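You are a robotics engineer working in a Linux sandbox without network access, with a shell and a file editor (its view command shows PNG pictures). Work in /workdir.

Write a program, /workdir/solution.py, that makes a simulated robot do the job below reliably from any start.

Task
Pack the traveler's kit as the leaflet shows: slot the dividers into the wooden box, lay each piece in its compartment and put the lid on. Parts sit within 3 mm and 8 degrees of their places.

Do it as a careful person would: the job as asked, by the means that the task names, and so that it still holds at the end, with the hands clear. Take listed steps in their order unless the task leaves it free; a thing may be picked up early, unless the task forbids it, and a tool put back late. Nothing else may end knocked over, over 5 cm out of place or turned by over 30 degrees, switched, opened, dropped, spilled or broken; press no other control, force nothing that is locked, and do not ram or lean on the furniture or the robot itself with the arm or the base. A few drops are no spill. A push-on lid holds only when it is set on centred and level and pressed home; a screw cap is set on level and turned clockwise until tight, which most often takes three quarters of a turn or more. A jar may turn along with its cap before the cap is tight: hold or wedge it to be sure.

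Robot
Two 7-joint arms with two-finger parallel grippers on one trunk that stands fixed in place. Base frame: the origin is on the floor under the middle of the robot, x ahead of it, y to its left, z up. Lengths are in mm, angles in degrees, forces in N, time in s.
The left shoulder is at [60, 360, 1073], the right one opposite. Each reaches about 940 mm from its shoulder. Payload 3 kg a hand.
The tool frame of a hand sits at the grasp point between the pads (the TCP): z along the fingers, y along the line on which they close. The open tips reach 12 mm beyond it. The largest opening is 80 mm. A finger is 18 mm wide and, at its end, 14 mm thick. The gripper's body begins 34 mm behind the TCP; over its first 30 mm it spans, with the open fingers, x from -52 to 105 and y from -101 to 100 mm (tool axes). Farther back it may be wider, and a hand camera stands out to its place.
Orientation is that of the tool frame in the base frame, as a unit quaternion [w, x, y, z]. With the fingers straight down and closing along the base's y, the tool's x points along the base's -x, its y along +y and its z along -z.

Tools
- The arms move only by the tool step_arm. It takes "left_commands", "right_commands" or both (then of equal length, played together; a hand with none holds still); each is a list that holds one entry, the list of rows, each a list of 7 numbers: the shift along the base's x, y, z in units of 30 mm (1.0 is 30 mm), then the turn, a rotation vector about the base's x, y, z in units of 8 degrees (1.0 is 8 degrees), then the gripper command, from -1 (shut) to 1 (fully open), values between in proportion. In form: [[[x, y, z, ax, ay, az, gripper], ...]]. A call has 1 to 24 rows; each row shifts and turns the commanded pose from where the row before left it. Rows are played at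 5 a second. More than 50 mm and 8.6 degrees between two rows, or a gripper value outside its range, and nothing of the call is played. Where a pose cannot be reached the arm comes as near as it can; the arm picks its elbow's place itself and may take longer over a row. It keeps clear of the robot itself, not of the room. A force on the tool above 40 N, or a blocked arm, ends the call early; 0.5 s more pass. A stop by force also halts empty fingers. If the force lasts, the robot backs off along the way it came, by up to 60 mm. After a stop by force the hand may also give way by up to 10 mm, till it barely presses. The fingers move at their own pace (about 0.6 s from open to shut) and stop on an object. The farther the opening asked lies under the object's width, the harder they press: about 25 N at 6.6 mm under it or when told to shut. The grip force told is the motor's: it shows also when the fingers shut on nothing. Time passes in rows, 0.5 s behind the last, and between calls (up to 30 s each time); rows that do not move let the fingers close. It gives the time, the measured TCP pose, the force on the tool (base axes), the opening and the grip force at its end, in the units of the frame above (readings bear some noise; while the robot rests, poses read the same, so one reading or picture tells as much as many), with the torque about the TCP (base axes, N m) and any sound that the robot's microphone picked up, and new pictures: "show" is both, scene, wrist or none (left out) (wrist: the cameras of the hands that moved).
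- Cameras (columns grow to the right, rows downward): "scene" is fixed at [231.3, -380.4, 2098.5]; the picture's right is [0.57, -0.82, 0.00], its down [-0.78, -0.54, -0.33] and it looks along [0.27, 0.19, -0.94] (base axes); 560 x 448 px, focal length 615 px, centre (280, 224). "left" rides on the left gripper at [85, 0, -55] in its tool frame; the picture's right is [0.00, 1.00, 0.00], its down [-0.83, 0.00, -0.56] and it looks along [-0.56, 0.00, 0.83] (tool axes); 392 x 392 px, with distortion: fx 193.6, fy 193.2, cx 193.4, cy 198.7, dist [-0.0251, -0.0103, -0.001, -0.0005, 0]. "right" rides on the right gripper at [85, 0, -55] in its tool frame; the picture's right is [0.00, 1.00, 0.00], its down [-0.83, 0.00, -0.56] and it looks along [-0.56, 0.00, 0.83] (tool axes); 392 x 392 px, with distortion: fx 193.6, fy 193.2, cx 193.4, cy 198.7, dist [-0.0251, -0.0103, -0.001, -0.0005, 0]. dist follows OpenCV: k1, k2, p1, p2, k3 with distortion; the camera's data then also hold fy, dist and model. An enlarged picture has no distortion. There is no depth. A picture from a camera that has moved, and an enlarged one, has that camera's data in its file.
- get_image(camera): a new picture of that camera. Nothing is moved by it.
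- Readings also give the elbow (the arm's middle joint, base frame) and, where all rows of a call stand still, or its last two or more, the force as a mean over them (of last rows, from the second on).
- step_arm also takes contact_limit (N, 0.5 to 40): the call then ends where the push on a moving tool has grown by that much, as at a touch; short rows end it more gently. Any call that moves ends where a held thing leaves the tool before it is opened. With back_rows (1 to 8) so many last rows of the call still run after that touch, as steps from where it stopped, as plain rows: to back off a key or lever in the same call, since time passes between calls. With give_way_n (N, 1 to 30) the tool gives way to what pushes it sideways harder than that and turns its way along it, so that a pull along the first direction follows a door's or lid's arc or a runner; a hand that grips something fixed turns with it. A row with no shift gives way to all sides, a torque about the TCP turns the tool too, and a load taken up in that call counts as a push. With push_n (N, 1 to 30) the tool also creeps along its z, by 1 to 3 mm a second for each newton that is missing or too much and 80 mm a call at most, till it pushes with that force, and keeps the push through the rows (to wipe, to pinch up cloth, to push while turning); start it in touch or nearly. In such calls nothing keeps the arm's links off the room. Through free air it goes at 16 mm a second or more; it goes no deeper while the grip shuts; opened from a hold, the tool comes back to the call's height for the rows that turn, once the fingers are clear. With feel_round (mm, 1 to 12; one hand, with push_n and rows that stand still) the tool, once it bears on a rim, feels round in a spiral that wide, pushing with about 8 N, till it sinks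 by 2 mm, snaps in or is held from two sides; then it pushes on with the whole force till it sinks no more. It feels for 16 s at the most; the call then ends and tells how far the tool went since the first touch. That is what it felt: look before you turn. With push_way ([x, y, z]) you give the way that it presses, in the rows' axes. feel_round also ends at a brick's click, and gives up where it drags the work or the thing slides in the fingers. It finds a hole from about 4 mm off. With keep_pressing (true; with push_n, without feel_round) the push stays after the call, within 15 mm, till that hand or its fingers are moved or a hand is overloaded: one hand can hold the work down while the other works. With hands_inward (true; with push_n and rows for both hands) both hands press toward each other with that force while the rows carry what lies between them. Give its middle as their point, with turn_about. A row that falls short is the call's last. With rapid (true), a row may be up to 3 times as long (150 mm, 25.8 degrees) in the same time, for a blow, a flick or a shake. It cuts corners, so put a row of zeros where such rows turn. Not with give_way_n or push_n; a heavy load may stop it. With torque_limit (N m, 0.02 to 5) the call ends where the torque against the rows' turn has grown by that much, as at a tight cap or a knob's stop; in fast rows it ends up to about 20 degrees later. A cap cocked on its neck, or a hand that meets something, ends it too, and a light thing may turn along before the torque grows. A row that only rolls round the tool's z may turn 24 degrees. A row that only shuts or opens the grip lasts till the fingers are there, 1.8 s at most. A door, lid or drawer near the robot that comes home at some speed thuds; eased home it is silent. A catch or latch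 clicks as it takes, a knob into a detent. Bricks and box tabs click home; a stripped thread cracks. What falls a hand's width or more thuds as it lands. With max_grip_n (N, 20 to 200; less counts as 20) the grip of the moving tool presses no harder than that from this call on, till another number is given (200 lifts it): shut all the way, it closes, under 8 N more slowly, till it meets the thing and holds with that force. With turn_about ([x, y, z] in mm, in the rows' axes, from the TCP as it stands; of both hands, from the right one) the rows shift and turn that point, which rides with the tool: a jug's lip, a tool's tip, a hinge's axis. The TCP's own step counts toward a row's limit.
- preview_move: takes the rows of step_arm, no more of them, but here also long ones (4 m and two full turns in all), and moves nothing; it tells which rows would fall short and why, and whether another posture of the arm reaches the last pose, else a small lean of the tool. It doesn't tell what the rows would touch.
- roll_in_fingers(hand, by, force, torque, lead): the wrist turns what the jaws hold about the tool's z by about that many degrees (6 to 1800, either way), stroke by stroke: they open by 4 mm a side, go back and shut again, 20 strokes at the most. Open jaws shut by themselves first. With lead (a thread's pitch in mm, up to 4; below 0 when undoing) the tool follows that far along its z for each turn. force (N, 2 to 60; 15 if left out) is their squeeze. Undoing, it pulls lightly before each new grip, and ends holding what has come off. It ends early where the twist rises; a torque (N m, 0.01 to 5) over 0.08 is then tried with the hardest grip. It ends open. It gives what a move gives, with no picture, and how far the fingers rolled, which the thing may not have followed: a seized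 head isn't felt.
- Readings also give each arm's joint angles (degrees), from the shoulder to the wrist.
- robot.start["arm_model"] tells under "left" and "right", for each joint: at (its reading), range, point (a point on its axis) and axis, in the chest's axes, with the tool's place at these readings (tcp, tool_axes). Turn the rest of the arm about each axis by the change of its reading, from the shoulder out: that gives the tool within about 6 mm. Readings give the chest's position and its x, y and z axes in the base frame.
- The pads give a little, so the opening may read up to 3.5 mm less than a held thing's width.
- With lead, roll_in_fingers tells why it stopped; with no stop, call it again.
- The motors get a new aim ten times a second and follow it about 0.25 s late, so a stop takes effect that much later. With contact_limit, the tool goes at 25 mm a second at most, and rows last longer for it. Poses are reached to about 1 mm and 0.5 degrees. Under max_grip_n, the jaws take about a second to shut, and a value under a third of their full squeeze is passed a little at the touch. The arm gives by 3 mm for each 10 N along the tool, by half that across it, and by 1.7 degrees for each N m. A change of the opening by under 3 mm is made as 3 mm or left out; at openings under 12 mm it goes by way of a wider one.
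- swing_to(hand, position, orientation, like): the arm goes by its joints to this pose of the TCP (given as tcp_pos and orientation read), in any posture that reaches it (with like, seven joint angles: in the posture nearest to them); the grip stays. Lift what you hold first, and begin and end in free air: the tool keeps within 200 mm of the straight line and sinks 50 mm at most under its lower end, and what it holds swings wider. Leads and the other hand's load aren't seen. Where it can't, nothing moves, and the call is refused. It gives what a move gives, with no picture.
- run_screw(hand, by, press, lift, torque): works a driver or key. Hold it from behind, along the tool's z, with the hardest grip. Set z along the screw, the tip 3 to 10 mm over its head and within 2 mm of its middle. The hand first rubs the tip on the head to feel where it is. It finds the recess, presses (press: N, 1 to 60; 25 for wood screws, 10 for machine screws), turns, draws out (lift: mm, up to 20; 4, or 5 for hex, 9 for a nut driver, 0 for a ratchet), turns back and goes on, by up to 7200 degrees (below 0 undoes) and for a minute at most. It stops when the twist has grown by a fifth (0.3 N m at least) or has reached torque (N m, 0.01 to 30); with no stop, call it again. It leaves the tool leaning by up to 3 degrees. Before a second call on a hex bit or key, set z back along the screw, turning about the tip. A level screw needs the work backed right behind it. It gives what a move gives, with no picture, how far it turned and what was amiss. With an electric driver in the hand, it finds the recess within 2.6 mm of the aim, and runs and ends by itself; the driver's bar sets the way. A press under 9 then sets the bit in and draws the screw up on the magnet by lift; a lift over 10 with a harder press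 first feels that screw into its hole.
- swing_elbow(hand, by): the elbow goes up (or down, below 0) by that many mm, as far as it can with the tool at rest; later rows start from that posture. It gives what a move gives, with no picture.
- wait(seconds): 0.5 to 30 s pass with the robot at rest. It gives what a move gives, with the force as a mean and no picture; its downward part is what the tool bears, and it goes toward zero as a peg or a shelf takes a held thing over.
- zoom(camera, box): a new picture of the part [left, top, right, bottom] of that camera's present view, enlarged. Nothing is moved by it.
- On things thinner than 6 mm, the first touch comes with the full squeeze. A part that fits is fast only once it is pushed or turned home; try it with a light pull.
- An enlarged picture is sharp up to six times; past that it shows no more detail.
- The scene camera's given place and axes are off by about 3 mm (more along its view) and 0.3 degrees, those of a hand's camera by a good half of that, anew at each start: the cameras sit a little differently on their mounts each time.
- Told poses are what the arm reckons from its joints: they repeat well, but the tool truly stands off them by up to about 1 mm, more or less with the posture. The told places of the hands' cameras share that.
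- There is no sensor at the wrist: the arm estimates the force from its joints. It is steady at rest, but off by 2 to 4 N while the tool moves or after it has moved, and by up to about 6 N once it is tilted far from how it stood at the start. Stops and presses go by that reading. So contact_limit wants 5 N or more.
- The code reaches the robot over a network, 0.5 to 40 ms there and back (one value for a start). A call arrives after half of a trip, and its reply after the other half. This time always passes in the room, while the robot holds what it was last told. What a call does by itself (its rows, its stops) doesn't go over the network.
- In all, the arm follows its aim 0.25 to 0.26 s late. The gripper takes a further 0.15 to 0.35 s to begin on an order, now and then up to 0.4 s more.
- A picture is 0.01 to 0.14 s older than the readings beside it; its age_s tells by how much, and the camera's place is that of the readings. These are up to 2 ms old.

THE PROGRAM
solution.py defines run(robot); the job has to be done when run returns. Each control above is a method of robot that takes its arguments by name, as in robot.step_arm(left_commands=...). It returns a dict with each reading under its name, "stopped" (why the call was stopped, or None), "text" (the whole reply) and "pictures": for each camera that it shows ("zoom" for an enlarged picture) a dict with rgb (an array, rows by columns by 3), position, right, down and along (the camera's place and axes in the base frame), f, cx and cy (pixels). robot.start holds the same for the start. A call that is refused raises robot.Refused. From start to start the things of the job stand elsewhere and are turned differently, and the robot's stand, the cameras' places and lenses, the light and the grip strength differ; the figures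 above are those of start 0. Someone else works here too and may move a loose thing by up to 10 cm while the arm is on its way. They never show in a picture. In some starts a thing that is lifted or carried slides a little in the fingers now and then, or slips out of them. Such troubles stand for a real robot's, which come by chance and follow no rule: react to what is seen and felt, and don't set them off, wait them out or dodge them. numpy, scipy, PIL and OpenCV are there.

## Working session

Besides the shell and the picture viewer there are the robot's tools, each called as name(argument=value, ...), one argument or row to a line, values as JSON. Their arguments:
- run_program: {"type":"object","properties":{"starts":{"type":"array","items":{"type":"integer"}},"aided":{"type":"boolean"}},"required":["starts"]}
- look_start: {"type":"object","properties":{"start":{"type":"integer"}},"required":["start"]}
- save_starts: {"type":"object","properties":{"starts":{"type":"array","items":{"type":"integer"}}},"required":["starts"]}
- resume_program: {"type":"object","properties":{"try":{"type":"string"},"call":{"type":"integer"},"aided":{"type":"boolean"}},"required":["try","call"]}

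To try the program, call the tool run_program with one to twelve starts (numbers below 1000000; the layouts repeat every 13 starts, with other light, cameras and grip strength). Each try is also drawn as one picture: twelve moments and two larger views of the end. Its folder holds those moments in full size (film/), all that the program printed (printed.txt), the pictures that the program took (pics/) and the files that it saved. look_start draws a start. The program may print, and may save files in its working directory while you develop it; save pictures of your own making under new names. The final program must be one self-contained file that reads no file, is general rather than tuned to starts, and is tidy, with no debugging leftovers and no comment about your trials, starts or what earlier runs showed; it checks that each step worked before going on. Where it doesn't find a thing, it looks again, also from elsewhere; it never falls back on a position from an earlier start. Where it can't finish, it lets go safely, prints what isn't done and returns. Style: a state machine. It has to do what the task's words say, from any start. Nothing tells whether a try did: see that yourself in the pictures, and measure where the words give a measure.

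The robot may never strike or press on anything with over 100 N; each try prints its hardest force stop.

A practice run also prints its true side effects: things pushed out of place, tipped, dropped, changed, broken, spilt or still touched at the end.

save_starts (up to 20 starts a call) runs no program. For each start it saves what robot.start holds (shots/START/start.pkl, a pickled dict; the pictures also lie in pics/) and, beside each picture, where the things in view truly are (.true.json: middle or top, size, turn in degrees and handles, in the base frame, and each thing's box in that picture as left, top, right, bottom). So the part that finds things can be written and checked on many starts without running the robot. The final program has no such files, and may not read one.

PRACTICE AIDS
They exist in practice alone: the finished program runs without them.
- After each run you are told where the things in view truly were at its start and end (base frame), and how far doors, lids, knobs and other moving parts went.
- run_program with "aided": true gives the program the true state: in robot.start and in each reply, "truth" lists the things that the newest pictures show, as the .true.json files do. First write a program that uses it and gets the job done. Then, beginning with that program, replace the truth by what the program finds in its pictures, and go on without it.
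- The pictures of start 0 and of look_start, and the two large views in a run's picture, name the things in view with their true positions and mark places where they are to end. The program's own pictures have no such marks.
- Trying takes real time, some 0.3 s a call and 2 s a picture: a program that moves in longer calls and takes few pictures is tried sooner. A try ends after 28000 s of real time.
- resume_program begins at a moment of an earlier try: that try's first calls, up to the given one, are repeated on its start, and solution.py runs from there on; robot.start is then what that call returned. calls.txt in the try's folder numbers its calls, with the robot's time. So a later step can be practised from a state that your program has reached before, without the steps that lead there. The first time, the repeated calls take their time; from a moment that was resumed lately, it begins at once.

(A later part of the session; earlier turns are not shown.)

```bash
cd /workdir && cat dev/p3.py
```

```text
# --------------------------------------------------------------------------------- planning

SHOULDERS = {"left": np.array([60.0, 360.0, 1073.0]), "right": np.array([60.0, -360.0, 1073.0])}
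UPPER_ARM, FOREARM, ELBOW_CRANK = 326.5, 392.5, 12.1
WRIST_OFFSET, HAND_LENGTH = 88.0, 207.0
WRIST_MIDDLE, WRIST_RANGE = {"left": 45.0, "right": -45.0}, 164.0
FINGERS_DOWN = np.diag([-1.0, 1.0, -1.0])
TIP, PAD = 12.0, 5.0
WALL_GAP = 24.0
EASY_LEAN = 18.0  # close in, a stronger lean straightens the wrist, which then rolls freely

HOLDS = {  # how far the fingertips reach down from a thing's top, and how far over its place it is let go
    "bee tin": (9, 10), "tree tin": (9, 10), "teal tape": (7, 6), "red tape": (8, 1),
    "stamp box": (6, 9), "pink tickets": (6, 9), "manila tags": (6, 12), "key": (7, 5),
    **{name: (11, 0) for name in DIVIDERS},
}


def upright(x, y, z, yaw):
    pose = frame((x, y, z), yaw)
    pose[:3, :3] = pose[:3, :3] @ FINGERS_DOWN
    return pose


def tool_poses(tips, yaws, tilts=0.0):
    """Poses with the pads over the tips and their lowest edge at that height; tilt is about the closing line."""
    yaws, tilts, _ = np.broadcast_arrays(np.atleast_1d(yaws), tilts, np.atleast_2d(tips)[:, 0])
    tools = np.tile(np.eye(4), (len(yaws), 1, 1))
    turns = Rotation.from_euler("ZY", np.column_stack([yaws, -tilts]), degrees=True)
    tools[:, :3, :3] = turns.as_matrix() @ FINGERS_DOWN
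    tools[:, :3, 3] = tips - PAD * tools[:, :3, 2] * [1, 1, 0]
    tools[:, 2, 3] += -TIP * tools[:, 2, 2] + 9 * np.abs(tools[:, 2, 0])
    return tools


def twist_of(tools):
    """How far the tools are turned about the vertical, whatever their lean."""
    return np.degrees(np.arctan2(-tools[..., 1, 0] - tools[..., 0, 1], tools[..., 1, 1] - tools[..., 0, 0]))


def swing_of(tool):
    """The tool's lean as a level rotation vector."""
    return unit(np.cross(tool[:3, 2], UP)) * lean_of(tool)


def eased(tool, lean):
    """The pose set more upright, so that it leans by no more than that."""
    tool = tool.copy()
    tool[:3, :3] = rotation_matrix(-unit(swing_of(tool)) * max(lean_of(tool) - lean, 0)) @ tool[:3, :3]
    return tool


def winding(hand, tools):
    """About how far the last joint is turned from the middle of its range."""
    return wrap(bearing(hand, tools[..., :3, 3]) - twist_of(tools) - WRIST_MIDDLE[hand])


def wrist_of(hand, tools):
    """The wrist, with the elbow up: its centre, its turn from the middle of its range, its roll and its bend."""
    axis = tools[..., :3, 2]
    flange = tools[..., :3, 3] - HAND_LENGTH * axis - SHOULDERS[hand]
    forearm = unit(flange * [1, 1, 0])
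    for share in (1, 0.6, 0.6, 0.6, 0):
        out = unit(forearm - (forearm * axis).sum(-1, keepdims=True) * axis)
        centre = flange - WRIST_OFFSET * out
        far = np.linalg.norm(centre, axis=-1, keepdims=True)
        droop = np.arccos(np.clip((far ** 2 + FOREARM ** 2 - UPPER_ARM ** 2) / (2 * far * FOREARM), -1, 1))
        slope = np.arcsin(centre[..., 2:] / far) - droop - np.radians(ELBOW_CRANK)
        ahead = unit(centre * [1, 1, 0])
        forearm = forearm + share * (ahead * np.cos(slope) + UP * np.sin(slope) - forearm)
    turn = np.degrees(np.arctan2((out * tools[..., :3, 1]).sum(-1), -(out * tools[..., :3, 0]).sum(-1)))
    roll = np.degrees(np.arccos(np.clip((np.cross(axis, out) * np.cross(ahead, UP)).sum(-1), -1, 1)))
    bend = np.degrees(np.arctan2((forearm * out).sum(-1), (forearm * axis).sum(-1)))
    return centre + SHOULDERS[hand], wrap(turn - WRIST_MIDDLE[hand]), roll, bend


def strain(hand, tools, spare=0.0):
    """How hard the poses are for the arm: 0 where they are easy, infinite where they are out of its range."""
    centre, turn, roll, bend = wrist_of(hand, tools)
    slack = UPPER_ARM + FOREARM - np.linalg.norm(centre - SHOULDERS[hand], axis=-1)
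    play = np.where(np.abs(winding(hand, tools)) < 170, WRIST_RANGE - np.abs(turn), 0)
    cost = np.maximum(1 - slack / 15, 0) + np.maximum(1 - play / 60, 0) + np.maximum(1 - bend / 15, 0) + roll / 100
    return np.where((slack > 1 + spare) & (play > 10 + spare + roll / 3) & (roll < 50), cost, np.inf)


def drawn_in(hand, tool):
    """The pose, drawn towards the shoulder till it lies well within reach."""
    way = wrist_of(hand, tool)[0] - SHOULDERS[hand]
    excess = np.linalg.norm(way[:2]) - np.sqrt((UPPER_ARM + FOREARM - 6) ** 2 - way[2] ** 2)
    return shifted(tool, -max(excess, 0) * unit(way * [1, 1, 0]))


def hand_points(opening):
    """Points on the surface of the hand, in the tool frame."""
    def shell(x, y, z):
        points = grid(span(*x, 6), span(*y, 6), span(*z, 6))
        return points[np.isin(points[:, 0], x) | np.isin(points[:, 1], y) | (points[:, 2] == z[1])]

    finger = grid(span(-9, 9, 4.5), span(0, 1, 0.34), span(-34, TIP, 4))
    finger[:, 1] = opening / 2 + finger[:, 1] * (14.3 + 0.6 * np.maximum(-3.7 - finger[:, 2], 0))
    link = [at_height(disc(96), z) for z in (-110, -150, -210)]
    return np.vstack([finger, finger * [1, -1, 1], shell((-22, 22), (-101, 101), (-76, -34)),
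                      shell((-52, -22), (-16, 16), (-80, -44)), shell((22, 108), (-22, 22), (-80, -45)),
                      grid([-30, 30], [-98, 98], [-90, -110]), grid([-25, 25], [-95], [-110, -150]), *link])


def clear(relief, hand, tools, opening):
    """Which poses keep the hand and the wrist above the relief."""
    def above(points):
        return (points[..., 2] > relief[cells_of(points)]).all(-1)

    points = hand_points(opening) @ tools[:, :3, :3].transpose(0, 2, 1) + tools[:, None, :3, 3]
    centre, _, _, bend = wrist_of(hand, tools)
    radii = np.where(bend[:, None] < 11, (62, 170, 62), 62)  # a straight wrist may roll far out to the side
    return above(points) & above(centre[:, None] + radii[:, None] * unit(grid([-1, 0, 1], [-1, 0, 1], [-1, 0])))


@dataclass
class Move:
    """One way to move a thing: where the tool takes it and where it leaves it."""
    hand: str
    take: np.ndarray
    leave: np.ndarray
    opening: float
    cost: float


class World:
    """Where the things were last seen, and what the arms can do with them from there."""

    def __init__(self, poses, borders):
        self.poses, self.borders = poses, borders
        points = cell_points(TABLE)
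        past = {side: apply(inverse(pose), points)[:, 0].reshape(SHAPE) for side, pose in borders.items()}
        self.inset = -np.max(list(past.values()), axis=0)
        self.room = np.float32(TABLE + 1 + np.clip(1.5 * (past["far"] + 4), 0, 300) + 999 * (past["right"] > WALL_GAP))

    def having(self, **poses):
        """A copy in which some things stand elsewhere, or with None are gone."""
        other = copy.copy(self)
        other.poses = {name: pose for name, pose in {**self.poses, **poses}.items() if pose is not None}
        return other

    def without(self, *names):
        return self.having(**dict.fromkeys(names))

    def place(self, name):
        return self.poses["box"] @ PLACES[name]

    def relief(self, margin):
        """For each cell, the height that the hand has to keep above."""
        solids = []
        for name, pose in self.poses.items():
            for x, y, length, width, bottom, top in KINDS[name].blocks:
                grown = length + 2 * margin, width + 2 * margin
                outline = disc(grown[0]) if KINDS[name].round else oblong(*grown, x, y)
                corners = apply(pose, np.vstack([at_height(outline, bottom), at_height(outline, top)]))
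                solids.append((corners[:, 2].max() + 2, cv2.convexHull(np.float32(corners[:, :2]))[:, 0]))
        relief = np.zeros(SHAPE, np.float32)
        for top, outline in sorted(solids, key=lambda solid: solid[0]):
            paint(relief, outline, top)
        return np.maximum(relief, self.room)

    def effort(self, hand, tools, opening, spare=0.0):
        """The strain of the poses, raised where the hand passes close to something and infinite where it hits."""
        cost = strain(hand, tools, spare)
        for margin, penalty in ((2.5 + spare / 2, np.inf), (7, 0.7)):
            open_ones = np.flatnonzero(np.isfinite(cost))
            if len(open_ones):
                cost[open_ones[~clear(self.relief(margin), hand, tools[open_ones], opening)]] += penalty
        return cost

    def packing(self, name, spare=(0.0, 0.0)):
        """The best way to take a thing straight to its place in the box, or None; spare is for each end of it."""
        holds, opening = packing_holds(name)
        takes = (np.array([self.poses[name] @ frame(yaw=yaw) for yaw in own_turns(name)])[:, None] @ holds).reshape(-1, 4, 4)
        leaves = np.tile(self.place(name) @ holds, (len(takes) // len(holds), 1, 1))
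        under = [LIES_ON[name]] if name in LIES_ON and inside(self.poses["box"], self.poses[name]) else []
        ground = self.poses[name][2, 3] + max(KINDS[name].size[2] - 6.5, 0) if under else TABLE
        takes[:, 2, 3] += np.maximum(ground + 1.2 - lowest_tip(takes), 0)
        moves = []
        for hand in hands_for(name):
            cost = self.without(*self.poses).effort(hand, leaves, opening, spare[1]) + np.abs(takes[:, 2, 0]) * 5
            open_ones = np.isfinite(cost)
            cost[open_ones] += self.without(name, *under).effort(hand, takes[open_ones], opening, spare[0])
            best = cost.argmin()
            moves += [Move(hand, takes[best], leaves[best], opening, cost[best])] * bool(np.isfinite(cost[best]))
        return min(moves, key=lambda move: move.cost, default=None)

    def fetching(self, name, spare=0.0):
        """The ways to take a piece off the table, however awkward, as (cost, tool, opening, twist), best first.

        twist is how far the closing jaws will turn the piece.
        """
        kind, pose, ways = KINDS[name], self.poses[name], []
        length, width, height = kind.size
        if kind.round:
            sides = [(np.arange(0, 360, 10), 0, length + 10, (-5, 0, 5))]
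        elif name == "key":
            sides = [(np.array([0, 180]), 0, 22, (-8, 0, 8))]
        else:
            sides = [(turn + np.array([0, 180]), twist,
                      across / np.cos(np.radians(twist)) + 18 * np.tan(np.radians(abs(twist))) + 10,
                      span(-along / 2 + 11, along / 2 - 11, 12) if twist == 0 else (-5, 0, 5))
                     for turn, along, across in ((0, length, width), (90, width, length))
                     for twist in (0, -12, 12, -24, 24, -36, 36)]
        others = self.without(name)
        for turns, twist, opening, offsets in sides:
            if opening > 80:
                continue
            turn, tilt, offset, depth = grid(turns + twist, np.arange(-45, 46, 3), offsets, (0, 4)).T
            tip = max(pose[2, 3] + height - 13, TABLE + 2.5) if name != "key" else max(pose[2, 3] - 2, TABLE + 1.2)
            tips = at_height(pose[:2, 3] + offset[:, None] * heading(yaw_of(pose) + turn)[:, :2], tip)
            tips[:, 2] += depth * (name != "key")
            tools = tool_poses(tips, yaw_of(pose) + turn, tilt)
            cost = np.abs(tilt) / 12 + np.abs(offset) / (6 if kind.round else 20) + depth / 8 + abs(twist) / 12
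            cost += strain("right", tools, spare)
            chosen = np.argsort(cost)[:500]
            chosen = chosen[np.isfinite(cost[chosen])]
            cost = cost[chosen] + others.effort("right", tools[chosen], opening, spare)
            ways += [(c, tool, opening, twist) for c, tool in zip(cost, tools[chosen]) if np.isfinite(c)]
        return sorted(ways, key=lambda way: way[0])

    def staging(self, name, later=None):
        """A way to move a piece to a free spot from which it can be packed, or None.

        later is the box's pose to come, whose way there has to stay free.
        """
        ways = self.fetching(name)
        if not ways:
            return None
        cost, take, opening, twist = ways[0]
        squared = self.poses[name] @ frame(yaw=twist)
        leave = eased(take, max(EASY_LEAN, lean_of(take) - 24))  # the piece then comes down edge first
        lowest = min(corners_of(name, leave @ inverse(take) @ squared)[:, 2].min(), lowest_tip(leave) - 1.5)
        grasp = inverse(frame((*squared[:2, 3], lowest), yaw_of(squared))) @ leave
        others = self.without(name)
        then = others if later is None else others.having(box=later)
        free = np.uint8((others.relief(0) < TABLE + 2) & (self.inset > 0))
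        for pose in [] if later is None else between(self.poses["box"], later):
            paint(free, footprint("box", pose), 0)
        room = cv2.distanceTransform(free, cv2.DIST_L2, 5)[::5, ::5].ravel() * CELL - KINDS[name].size[0] / 2
        spots = cell_points(TABLE).reshape(*SHAPE, 3)[::5, ::5].reshape(-1, 3)
        far = np.linalg.norm(spots[:, :2] - SHOULDERS["right"][:2], axis=1)
        merit = np.minimum(room, 45) - 0.05 * np.linalg.norm(spots - self.poses[name][:3, 3], axis=1)
        merit[(room < 14) | (far > 785) | (far < 570 + 7 * lean_of(leave)) | (spots[:, 1] > 0)] = -np.inf
        for _ in range(90):
            spot = spots[merit.argmax()]
            if not np.isfinite(merit.max()):
                break
            merit[np.linalg.norm(spots - spot, axis=1) < 20] = -np.inf
            turns = np.array([0, -15, 15, -30, 30] + ([] if lean_of(take) > 10 else [-60, 60, -90, 90, -135, 135]))
            turns = turns + bearing("right", spot) - bearing("right", take[:3, 3])
            poses = np.array([frame(spot, yaw_of(squared) + turn) for turn in turns])
            leaves = poses @ grasp
            costs = others.effort("right", leaves, opening, 3) + np.arange(len(turns)) * 0.05
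            for i in np.argsort(costs)[:4]:
                if np.isfinite(costs[i]) and then.having(**{name: poses[i]}).packing(name, (5, 0)):
                    return Move("right", take, leaves[i], opening, cost + costs[i])
        return None

    def dragging(self, name, goals):
        """The best way to draw a piece by its top, with the fingertips, to one of the goals, or None."""
        pose, others = self.poses[name], self.without(name)
        opening = 20 if name == LIES_ON["key"] else 14
        yaws, tilts = grid(np.arange(0, 360, 15), np.arange(0, 41, 5)).T
        takes = tool_poses((0, 0, 0), yaw_of(pose) + yaws)
        outwards = tilts[:, None] * heading(bearing("right", pose[:3, 3]) - 90)
        takes[:, :3, :3] = rotation_matrix(outwards) @ takes[:, :3, :3]
        corners = grid([-9, 9], [-21, 21], [TIP]) @ takes[:, :3, :3].transpose(0, 2, 1)
        lowest = corners[..., 2:] < corners[..., 2:].min(1, keepdims=True) + 1
        takes[:, :3, 3] = apply(pose, (0, 0, KINDS[name].size[2])) - (corners * lowest).sum(1) / lowest.sum(1)
        cost = tilts / 12 + others.effort("right", takes, opening)
        takes, cost = takes[np.isfinite(cost)], cost[np.isfinite(cost)]
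        for goal in goals if len(takes) else ():
            halfway, leaves = (at @ inverse(pose) @ takes for at in between(pose, goal, 3)[1:])
            total = cost + sum(others.effort("right", tools, opening) for tools in (halfway, leaves)) / 2
            total[np.abs(winding("right", takes) - winding("right", leaves)) > 190] = np.inf
            best = total.argmin()
            if np.isfinite(total[best]):
                return Move("right", takes[best], leaves[best], opening, total[best])
        return None

    def pulling(self, name):
        """A way to draw a piece that the jaws can't get round out into the open, or None."""
        pose = self.poses[name]
        taken = (self.without(name).relief(3) > TABLE + 2) | (self.inset < 0)
        room = cv2.distanceTransform(np.uint8(~taken), cv2.DIST_L2, 5) * CELL
        goals = []
        for length, way in grid((45, 70, 100, 140), np.arange(0, 360, 10)):
            goal = shifted(pose, length * heading(way))
            ahead = [footprint(name, at) for at in between(pose, goal, 8)[1:]]
            far = reach_to(goal)
            if not taken[cells_of(np.array(ahead))].any() and far < max(reach_to(pose) - 15, 780):
                space = min(room[cells_of(goal[:2, 3])], 80) + min(goal[1, 3] - self.borders["right"][1, 3], 120)
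                goals.append((length / 3 + max(far - 780, 0) - space, goal))
        return self.dragging(name, [goal for _, goal in sorted(goals, key=lambda entry: entry[0])[:6]])

    def blocker(self, name):
        """A loose piece that has to go before this thing can be moved, or None."""
        box, place = self.poses["box"], self.poses[name][:3, 3]
        loose = [other for other in PIECES if other != name and other in self.poses and not inside(box, self.poses[other])]
        loose.sort(key=lambda other: np.linalg.norm(self.poses[other][:3, 3] - place) + 200 * (other == "key"))
        for count in range(1, len(loose) + 1):
            then = self.without(*loose[:count])
            if then.packing(name) or name in PIECES and (then.staging if then.fetching(name) else then.pulling)(name):
                return next((other for other in loose[count - 1::-1] if self.fetching(other)), None)
        return None

    def sliding(self, goal):
        """The best way to pull the box by a wall to the goal, or None."""
        box = self.poses["box"]
        spots = [(x, 70.5 * side, 0) for x in (-80, -40, 0, 40, 80) for side in (-1, 1)]
        spots += [(115.5 * side, y, 90) for y in (-35, 0, 35) for side in (-1, 1)]
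        spots = np.vstack([spots, spots + np.array([0, 0, 180])])
        holds = tool_poses(at_height(spots[:, :2], RIM - 11), spots[:, 2])
        takes, leaves = box @ holds, goal @ holds
        pull = unit(leaves[:, :2, 3] - takes[:, :2, 3])
        arm = takes[:, :2, 3] - box[:2, 3]
        cost = np.abs(arm[:, 0] * pull[:, 1] - arm[:, 1] * pull[:, 0]) / 60 + np.linalg.norm(arm, axis=1) / 100
        cost += self.without("box").effort("right", takes, 24) + self.without("box").effort("right", leaves, 24)
        cost[np.abs(winding("right", takes) - winding("right", leaves)) > 120] = np.inf
        best = cost.argmin()
        return Move("right", takes[best], leaves[best], 24, cost[best]) if np.isfinite(cost[best]) else None

    def peephole(self, hand, over, held):
        """A pose of the hand, near the one over the box, from which its camera sees the box past the held lid."""
        edges = rim(KINDS["box"].outline(), RIM, 4)

        def merit(tool):
            corners = corners_of("lid", tool @ held)
            if np.isinf(self.effort(hand, tool[None], KNOB, 3)) or (corners[:, 2] < self.room[cells_of(corners)] + 15).any():
                return -1
            seen = in_sight(tool, apply(self.poses["box"], edges[:, :3]), [(tool @ held, KINDS["lid"].blocks)])
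            return min(*(seen @ np.abs(edges[:, 3:5])), 20)

        ways = grid((110, 150), bearing(hand, over[:3, 3]) + np.array([180, 150, 210, 120, 240, 90, 270]))
        return max((shifted(over, length * heading(way)) for length, way in ways), key=merit)

    def serves(self, names, spare=0.0):
        """Whether, with the box where it is, each of these things can be got to its place."""
        return (all(self.packing(name, (0, spare)) for name in names if name not in PIECES)
                and not self.hindered(names, spare))

    def hindered(self, names, spare=0.0):
        """The pieces among these that can't be taken or can't be laid in, whatever other pieces are cleared away."""
        def able(name):
            laying = strain("right", self.place(name) @ packing_holds(name)[0], spare).min()
            alone = self.without(*(other for other in PIECES if other != name))
            return np.isfinite(laying) and (alone.packing(name) or alone.fetching(name) or alone.pulling(name))
        return [name for name in names if name in PIECES and not able(name)]

    def box_goal(self, names):
        """Where to pull the box so that it serves these things, with the pieces to clear away first, or None."""
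        box = self.poses["box"]
        steps = grid(np.arange(-152, 81, 8), np.arange(-140, 141, 10), np.arange(-45, 46, 5))
        goals = np.tile(box, (len(steps), 1, 1))
        goals[:, :3, :3] = Rotation.from_euler("z", steps[:, 2], degrees=True).as_matrix() @ box[:3, :3]
        goals[:, :2, 3] += steps[:, :2]
        way = np.linalg.norm(steps[:, :2], axis=1)
        cost = way / 100 + np.abs(steps[:, 2]) / 50 + 0.5 * (way > 47) + 0.5 * (np.abs(steps[:, 2]) > 27)
        for name in names:
            holds = packing_holds(name)[0]
            starts = np.array([self.poses[name] @ frame(yaw=yaw) @ holds for yaw in own_turns(name)])
            open_ones = np.flatnonzero(np.isfinite(cost))
            least = np.full(len(open_ones), np.inf)
            for hand in hands_for(name):
                for hold in holds[np.isfinite(strain(hand, starts)).any(0) | (name in PIECES)]:
                    leaves = goals[open_ones] @ (PLACES[name] @ hold)
                    least = np.minimum(least, strain(hand, leaves, 5) + 5 * abs(hold[2, 0]))
            cost[open_ones] += least * (0.5 if name == "lid" else 0.15)
        steps, goals, cost = (array[np.isfinite(cost)] for array in (steps, goals, cost))
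        corners = goals[:, None, :3, :3] @ at_height(KINDS["box"].outline(), 0)[..., None]
        cost[self.inset[cells_of(corners[..., 0] + goals[:, None, :3, 3])].min(1) < 12] = np.inf
        in_way = {name: swept(box, steps, name, pose) for name, pose in self.poses.items()
                  if name != "box" and not inside(box, pose)}
        for name, hit in in_way.items():
            cost[hit] += 1.5 if name in PIECES and name != "key" and self.fetching(name) else np.inf
        for _ in range(60):
            if not len(cost) or not np.isfinite(cost.min()):
                break
            best = cost.argmin()
            cleared = [name for name, hit in in_way.items() if hit[best]]
            then = self.having(box=goals[best], **dict.fromkeys(cleared))
            rest = [name for name in names if name not in cleared]
            if all(then.packing(name, (3, 3)) for name in rest if name not in PIECES):
                stuck = then.hindered(rest, 3)
                if "key" not in stuck and all(self.fetching(name) for name in stuck) and self.without(*cleared).sliding(goals[best]):
                    return goals[best], cleared + stuck
            cost[(np.abs(steps - steps[best]) < (9, 11, 6)).all(1)] = np.inf
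        return None


def bearing(hand, points):
    way = points - SHOULDERS[hand]
    return np.degrees(np.arctan2(way[..., 1], way[..., 0]))


def reach_to(pose):
    return float(np.linalg.norm(pose[:2, 3] - SHOULDERS["right"][:2]))


def lowest_tip(tools):
    return tools[..., 2, 3] + TIP * tools[..., 2, 2] - 9 * np.abs(tools[..., 2, 0])


def inside(box, pose):
    return bool((np.abs(apply(inverse(box), pose[:3, 3])[:2]) < (118, 73)).all())


def between(start, end, count=6):
    turn = wrap(yaw_of(end) - yaw_of(start))
    return [frame(start[:3, 3] + share * (end[:3, 3] - start[:3, 3]), yaw_of(start) + share * turn)
            for share in np.linspace(0, 1, count)]


def swept(box, steps, name, pose):
    """For each step (x, y, turn) of the box, whether it comes too close to that thing on its way."""
    points = apply(pose, rim(KINDS[name].outline(), 0, 8)[:, :3])[:, :2] - box[:2, 3]
    points = np.vstack([points, footprint(name, pose)[:4] - box[:2, 3]])

    def gap(moved):
        way = heading(yaw_of(box) + moved[:, 2])
        x, y = (points - moved[:, None, :2]).transpose(2, 0, 1)
        along, across = x * way[:, :1] + y * way[:, 1:2], y * way[:, :1] - x * way[:, 1:2]
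        return np.maximum(np.abs(along) - 118.5, np.abs(across) - 73.5).min(1)

    least = min(8.0, gap(np.zeros((1, 3)))[0] - 1.5)
    return np.any([gap(steps * share) < least for share in (0.15, 0.3, 0.5, 0.75, 1)], axis=0)


def hands_for(name):
    return ("left", "right") if name == "lid" else ("right",)


def own_turns(name):
    """The turns that leave a thing looking the same."""
    if "tape" in name:
        return np.arange(0, 360, 15)
    return (0, 180) if "short" in name or name == "lid" else (0,)


def packing_holds(name):
    """The tool poses, in a thing's own frame, with which it can be set into the box, and the opening for them."""
    length, width, height = KINDS[name].size
    if name == "lid":
        yaws, tilts = grid(np.arange(0, 360, 10), (0, -8, -16, -22, -28, -34)).T
        return tool_poses((0, 0, KNOB_TOP - 16), yaws, tilts), KNOB + 16
    tip = height - HOLDS[name][0]
    if name in DIVIDERS:
        yaws, tilts = grid((0, 180), (0, -6, 6, -12, -18)).T
        return tool_poses(heading(yaws) * (86 - length / 2) + (0, 0, tip), yaws, tilts), 16
    if KINDS[name].round:
        return tool_poses((0, 0, tip), (45, 135, 225, 315)), length + 10
    return tool_poses((1 if name == "key" else 0, 0, tip), (0, 180)), 14 if name == "key" else width + 10
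```

```bash
cd /workdir && cat dev/p4.py; cat dev/dbg.py; cat dev/build.sh
```

```text
# ----------------------------------------------------------------------------------- an arm

PICTURE = 392
ELBOW_LEAN = {"left": 0.0, "right": -8.0}
CARRY = TABLE + RIM + 24
TURN_STEP = 7.5
OUT_OF_REACH = "out of reach"


class Setback(Exception):
    """A step did not work; the job may still go on after a new look."""


class Arm:
    """One arm with its gripper and its camera."""

    def __init__(self, robot, hand):
        self.robot, self.hand = robot, hand
        self.lens = robot.start["pictures"][hand]
        self.mount, self.calibrated = np.eye(4), False
        self.read(robot.start)
        self.aim, self.opening, self.aim_known = self.pose, 80.0, True

    def read(self, reply):
        w, x, y, z = reply[f"{self.hand}_orientation"]
        self.pose = frame(reply[f"{self.hand}_tcp_pos"])
        self.pose[:3, :3] = Rotation.from_quat([x, y, z, w]).as_matrix()
        self.width = reply[f"{self.hand}_width"]
        self.force = np.array(reply[f"{self.hand}_ft_force"])
        self.joints = reply[f"{self.hand}_joint angles"]

    def heed(self, reply):
        """Takes in the reply to a move, and returns why the move ended early, if it did."""
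        self.read(reply)
        reason = reply["stopped"] or (OUT_OF_REACH if OUT_OF_REACH in reply["text"] else None)
        if reason:
            self.aim, self.aim_known = self.pose, False
            if "left the tool" in reason:
                raise Setback("the held thing slipped out of the fingers")
        return reason

    def play(self, poses, **options):
        """Leads the tool through the poses, and returns why it was stopped, if it was."""
        poses = [self.aim, *poses]
        rows = [[*(b[:3, 3] - a[:3, 3]) / 30, *rotation_vector(b[:3, :3] @ a[:3, :3].T) / 8, self.opening / 40 - 1]
                for a, b in zip(poses, poses[1:])]
        for first in range(0, len(rows), 24):
            commands = {f"{self.hand}_commands": [np.round(rows[first:first + 24], 5).tolist()]}
            stopped = self.heed(self.robot.step_arm(**commands, **options))
            if stopped:
                return stopped
        self.aim = poses[-1]
        return None

    def path(self, goal, step, turn):
        """Poses on the straight way to the goal that keep the last joint within its range."""
        start, hand = self.aim, self.hand
        twist = bearing(hand, goal[:3, 3]) - winding(hand, goal) - bearing(hand, start[:3, 3]) + winding(hand, start)
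        first, last = swing_of(start), swing_of(goal)
        turned_back = rotation_matrix(-twist * UP) @ last
        carried = np.linalg.norm(turned_back - first) < np.linalg.norm(last - first) / 2  # keeps a load level
        lean = (turned_back if carried else last) - first
        way = goal[:3, 3] - start[:3, 3]
        count = int(np.ceil(1.25 * max(np.linalg.norm(way) / step, np.hypot(twist, np.linalg.norm(lean)) / turn, 0.1)))
        shares = np.linspace(0, 1, count + 1)[1:]
        poses = []
        for share in shares - 0.25 * np.sin(2 * np.pi * shares) / (2 * np.pi):
            pose = upright(*start[:3, 3] + share * way, twist_of(start) + share * twist)
            swing = rotation_matrix(carried * share * twist * UP) @ (first + share * lean)
            pose[:3, :3] = rotation_matrix(swing) @ pose[:3, :3]
            poses.append(pose)
        return poses

    def follow(self, poses):
        stopped = self.play(poses)
        miss = inverse(poses[-1]) @ self.pose
        if stopped == OUT_OF_REACH and np.linalg.norm([*miss[:3, 3], *rotation_vector(miss[:3, :3])]) < 3:
            return
        if stopped:
            raise Setback(f"the {self.hand} arm was stopped: {stopped}")

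    def move(self, goal, step=40.0, turn=TURN_STEP):
        """A straight move through free air."""
        self.follow(self.path(goal, step, turn))
        if not self.aim_known:
            self.aim_known = True
            miss = self.pose[:3, 3] - self.aim[:3, 3]
            twist = rotation_vector(self.pose[:3, :3] @ self.aim[:3, :3].T)
            self.aim = shifted(self.aim, miss - miss.clip(-0.4, 0.4))
            self.aim[:3, :3] = rotation_matrix(twist - twist.clip(-0.3, 0.3)) @ self.aim[:3, :3]

    def touch(self, goal, force=8.0, step=4.0):
        """A slow straight move that ends where it meets something; returns how far short of the goal."""
        way = unit(goal[:3, 3] - self.aim[:3, 3])
        for _ in range(2):  # the force is only an estimate, so a touch counts once it is felt again
            if not self.play(self.path(goal, step, 2.0), contact_limit=force):
                break
            self.aim = shifted(goal, way * ((self.pose[:3, 3] - goal[:3, 3]) @ way))
        return float((goal[:3, 3] - self.pose[:3, 3]) @ way)

    def press(self, goal, force):
        """Presses down with that force, and keeps it up on the way to the goal."""
        poses = [self.aim] * 5 + self.path(goal, 4.0, 3.0) + [goal] * 2
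        self.play(poses, push_n=force, push_way=[0, 0, -1])
        self.aim, self.aim_known = self.pose, False

    def rise(self, by, step=20.0):
        self.move(shifted(self.aim, by * UP), step)

    def grip(self, opening, rows=1):
        self.opening = min(opening, 80.0)
        self.play([self.aim] * rows)
        return self.width

    def tuck_elbow(self):
        """Turning the tool swings the elbow out sideways; this brings it back, leaning a little off the wall."""
        change = ELBOW_LEAN[self.hand] - self.joints[2]
        if abs(change) > 9:
            x, y, z, w = Rotation.from_matrix(self.aim[:3, :3]).as_quat()
            like = self.joints + change * np.array([-0.8, 0, 1, 0, -0.8, 0, 0.4])
            try:
                stopped = self.heed(self.robot.swing_to(hand=self.hand, position=self.aim[:3, 3].tolist(),
                                                        orientation=[w, x, y, z], like=like.tolist()))
            except self.robot.Refused:
                return
            if stopped:
                raise Setback(f"the {self.hand} arm was stopped: {stopped}")

    def travel(self, goal, wall, step=40.0):
        """Goes up clear of everything, across and down to the goal; turns only well away from wall and leaflet."""
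        start = self.aim
        level = max(aloft(start)[2, 3], aloft(goal)[2, 3], min(start[2, 3], goal[2, 3]))
        stops = [shifted(pose, max(level - pose[2, 3], 0) * UP) for pose in (start, goal)]
        if np.linalg.norm(rotation_vector(goal[:3, :3] @ start[:3, :3].T)) > 12:
            inner = [eased(pose, EASY_LEAN if self.hand == "right" else 90) for pose in stops]
            for pose in inner:
                pose[:2, 3] = min(pose[0, 3], 810), max(pose[1, 3], wall + 200)
            stops[1:1] = inner
        for stop in stops:
            if not np.allclose(stop, self.aim, atol=1e-3):
                poses = self.path(stop, step, TURN_STEP)
                for leg in np.array_split(poses, len(poses) // 14 + 1):
                    self.move(drawn_in(self.hand, leg[-1]), step)
                    self.tuck_elbow()
        if not np.allclose(goal, self.aim, atol=1e-3):
            self.move(goal, step)

    def look(self, points=None, margin=0.15):
        """A picture enlarged so that the points just fit in, or the whole view."""
        low, side = np.zeros(2), PICTURE
        if points is not None:
            local = (apply(inverse(self.pose), points) - CAMERA_PLACE) @ CAMERA_AXES.T
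            pixels = self.lens["f"] * local[:, :2] / np.maximum(local[:, 2:], 1) + [self.lens["cx"], self.lens["cy"]]
            pixels = pixels.clip(0, PICTURE)
            side = int(np.clip(np.ptp(pixels, axis=0).max() * (1 + 2 * margin), PICTURE / 6, PICTURE))
            low = ((pixels.min(0) + pixels.max(0) - side) / 2).clip(0, PICTURE - side)
        return self.zoom(*low, side)

    def zoom(self, left, top, side):
        box = [int(left), int(top), int(left) + side, int(top) + side]
        picture = self.robot.zoom(camera=self.hand, box=box)["pictures"]["zoom"]
        return View(picture, self.pose, self.width, self.mount)


def aloft(tool):
    """The pose raised, if need be, till the hand and what it may hold pass over the box."""
    lowest = min(apply(tool, hand_points(40))[:, 2].min() - 5, lowest_tip(tool) - 12)
    return shifted(tool, max(CARRY - lowest, 0) * UP)



# ======== development logging ========
import pickle, traceback, time as _time
_LOG = {'pics': [], 'fits': []}
_NOW = {'truth': None, 't': 0}
_f = open('log.txt', 'w')
def _p(*a):
    print('%6.1f' % _NOW['t'], *a, file=_f, flush=True)
_TN = {'box':'keepsake box','lid':'keepsake box lid','divider rest':'divider rest','key rest':'key rest','long divider':'long divider','first short divider':'short divider','second short divider':'short divider','bee tin':'bee seal tin','tree tin':'tree seal tin','teal tape':'teal washi tape','stamp box':'postage stamp box','pink tickets':'pink ticket bundle','manila tags':'manila tag bundle','red tape':'red washi tape','key':'little brass key'}
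_OUT = []
_INJ = []
def print(*a, file=None, flush=False):
    import builtins
    if file is None:
        _p('>>', *a); _OUT.append(('%.0f ' % _NOW['t'] if 'Setb' in str(a[0]) else '') + ' '.join(map(str, a))[:110])
    else: builtins.print(*a, file=file, flush=flush)
class _Spy:
    def __init__(s, r): s.r = r; s.start = r.start; s.Refused = r.Refused; s.n = 0
    def __getattr__(s, k):
        def call(**kw):
            P = _NOW.get('P')
            if k == 'step_arm' and P is not None and P.held is not None and _INJ and P.name == _INJ[0][0] and _NOW['state'] == _INJ[0][1]:
                _INJ[0][2] -= len(kw[P.arm.hand + '_commands'][0])
                if _INJ[0][2] <= 0:
                    h = P.arm.hand + '_commands'; rows = kw[h][0]; rows = rows[:max(len(rows) + _INJ[0][2], 1)]
                    _p('INJECT', _INJ.pop(0)); w = P.arm.width
                    s.r.step_arm(**{h: [rows + [[0] * 6 + [(w + 9) / 40 - 1]] * 3]})
                    rep = s.r.step_arm(**{h: [[[0] * 6 + [-1]] * 3]}); s.n += 2
                    rep['stopped'] = 'the held thing left the tool'; _NOW['t'] = rep['t']
                    return rep
            try: rep = getattr(s.r, k)(**kw); s.n += 1
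            except s.Refused as e: _p('REFUSED', k, e); raise
            _NOW['t'] = rep.get('t', _NOW['t'])
            if rep.get('truth'): _NOW['truth'] = rep['truth']
            if k not in ('zoom', 'preview_move'):
                h = kw.get('hand') or ('left' if 'left_commands' in kw else 'right')
                rows = kw.get(h + '_commands', [[]])[0]
                w, x, y, z = rep[h + '_orientation']; R = Rotation.from_quat([x, y, z, w]).as_matrix()
                _p(f"#{s.n} {k[:5]} {h[0]} n{len(rows)}", rep[h + '_tcp_pos'], 'yaw %.1f lean %.1f' % (np.degrees(np.arctan2(-R[0, 1], R[1, 1])), lean_of(R)), 'w', rep[h + '_width'], 'F', rep[h + '_ft_force'], 'q', np.round([*rep[h + '_joint angles'], rep[h + '_elbow'][1]]).astype(int).tolist(), {a: b for a, b in kw.items() if 'commands' not in a and a not in ('hand', 'position', 'orientation', 'like')} or '', rep['stopped'] or ('SHORT ' + rep['text'].split('as the arm can')[1][:90] if 'out of reach' in rep['text'] else ''), [l for l in rep['text'].split('\n') if 'sound' in l or 'heard' in l] or '')
            return rep
        return call
_vi = View.__init__
def _vinit(s, picture, tool, opening, mount):
    _vi(s, picture, tool, opening, mount); s.id = len(_LOG['pics'])
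    d = {k: v for k, v in picture.items() if k != 'rgb'}
    d.update(png=cv2.imencode('.png', picture['rgb'])[1], tcp=tool[:3, 3].copy(), R=tool[:3, :3].copy(), w=opening, truth=_NOW['truth'], t=_NOW['t'])
    _LOG['pics'].append(d)
View.__init__ = _vinit
_fit = fit
_QUIET = [0]
def _tr(name, pose, views):
    c = apply(pose, (0, 0, KINDS[name].size[2] / 2))
    L = [t for t in (_LOG['pics'][views[-1].id]['truth'] or []) if t['name'] == _TN.get(name) and 'size' in t]
    if not L: return ''
    t = min(L, key=lambda t: np.linalg.norm(c - t['centre']))
    return 'err %s %.1f tilt %s' % (np.round(c - t['centre'], 1), wrap(yaw_of(pose) - t['yaw']), t['tilt'])
def _rec(kind, views, name, pose, out, q, a, k):
    _LOG['fits'].append(dict(kind=kind, name=name, views=[v.id for v in views], mount=views[0].mount.copy(), init=pose, out=out, q=q, a=a, k=k))
    d = inverse(pose) @ out
    _p(f"  {kind}{len(_LOG['fits'])-1} {name} v{[v.id for v in views]} q{q:.2f}", np.round(out[:3, 3], 1), '%.1f/%.1f' % (yaw_of(out), lean_of(out)), 'moved', np.round(d[:3, 3], 1), '%.1f' % yaw_of(d), _tr(name, out, views))
def fit(views, name, pose, *a, **k):
    out, q = _fit(views, name, pose, *a, **k)
    if not _QUIET[0]: _rec('fit', views, name, pose, out, q, a, k)
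    return out, q
_fh = fit_held
def fit_held(views, name, tool, held, *a, **k):
    out, q = _fh(views, name, tool, held, *a, **k)
    _rec('held', views, name, tool @ held, tool @ out, q, a, k)
    _LOG['fits'][-1].update(tool=tool, held=held)
    d = out @ inverse(held); _p('     slip xyz', np.round(d[:3, 3], 1), 'pitch %.1f' % rotation_vector(d[:3, :3])[1])
    return out, q
_identify = identify
def identify(views, name, pose, *a, **k):
    _QUIET[0] += 1
    try: out, q = _identify(views, name, pose, *a, **k)
    finally: _QUIET[0] -= 1
    _rec('ident', views, name, pose, out, q, a, k)
    return out, q
_fd = Packer.find_dividers
def _find(s, *a, **k):
    _QUIET[0] += 1
    try: r = _fd(s, *a, **k)
    finally: _QUIET[0] -= 1
    _p('  dividers', {n[:5]: np.round([*p[:2, 3], yaw_of(p)]).tolist() for n, p in r.items()}); return r
Packer.find_dividers = _find
_rum = rummage
def rummage(views, name, start, *a):
    _QUIET[0] += 1
    try: out, q = _rum(views, name, start, *a)
    finally: _QUIET[0] -= 1
    _rec('rummage', views, name, start, out, q, a, {})
    return out, q
_es = end_sign
def end_sign(views, name, pose):
    v = _es(views, name, pose); _p('  sign', name, round(v, 3)); return v
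_cal = calibrate
def calibrate(views, name, pose):
    r = _cal(views, name, pose); _p('  cal', np.round(r[1][:3, 3], 2), np.round(rotation_vector(r[1][:3, :3]), 2), round(r[2], 2), _tr(name, r[0], views)); return r
def _wrap_state(n):
    f = getattr(Packer, n)
    def g(s):
        _p('STATE', n, s.name or ''); _NOW['P'] = s; _NOW['state'] = n
        try: return f(s)
        except Setback as e: _p('SETBACK', e); raise
    g.__name__ = n; setattr(Packer, n, g)
_src = [n for n in Packer.__dict__ if callable(Packer.__dict__[n]) and Packer.__dict__[n].__code__.co_argcount == 1 and not (Packer.__dict__[n].__code__.co_flags & 12) and n not in ('park','glance','packed','follow_piece','follow_divider','place_of_held','hover','set_down','line_up','box_stands') and not n.startswith('_')]
for _n in _src: _wrap_state(_n)
MOST_SETBACKS = 6
_mp = Packer.measure_packed
def _mp2(s, name, place):
    off = _mp(s, name, place)
    if off is None: print(name[:6], 'unseen')
    else:
        _p('  off', name, off[:3, 3].round(1), '%.1f lean %.1f' % (yaw_of(off), lean_of(off)))
        if name in PIECES and (np.hypot(*off[:2, 3]) > 1.95 or abs(yaw_of(off)) > 5.2): print('%.0f' % _NOW['t'], name[:4], off[:2, 3].round(1), round(yaw_of(off)))
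    return off
Packer.measure_packed = _mp2
_run = run
def run(robot):
    import builtins
    t0 = _time.process_time()
    try: (globals().get('experiment') or _run)(_Spy(robot))
    except Exception:
        _p(traceback.format_exc()); _OUT.append(traceback.format_exc()[-300:])
    finally:
        pickle.dump(_LOG, open('log.pkl', 'wb'))
        builtins.print('\n'.join(_OUT)[-1200:]); builtins.print('pics', len(_LOG['pics']), 'cpu %.0f' % (_time.process_time() - t0))
#!/bin/bash
# usage: build.sh [final | dbg [experiment.py]]
cd /workdir/dev
if [ "$1" = final ]; then cat p[0-9].py > ../solution.py; else cat p[0-9].py dbg.py $2 > ../solution.py; fi
python3 -c "import ast;ast.parse(open('/workdir/solution.py').read())" && wc -l ../solution.py
```

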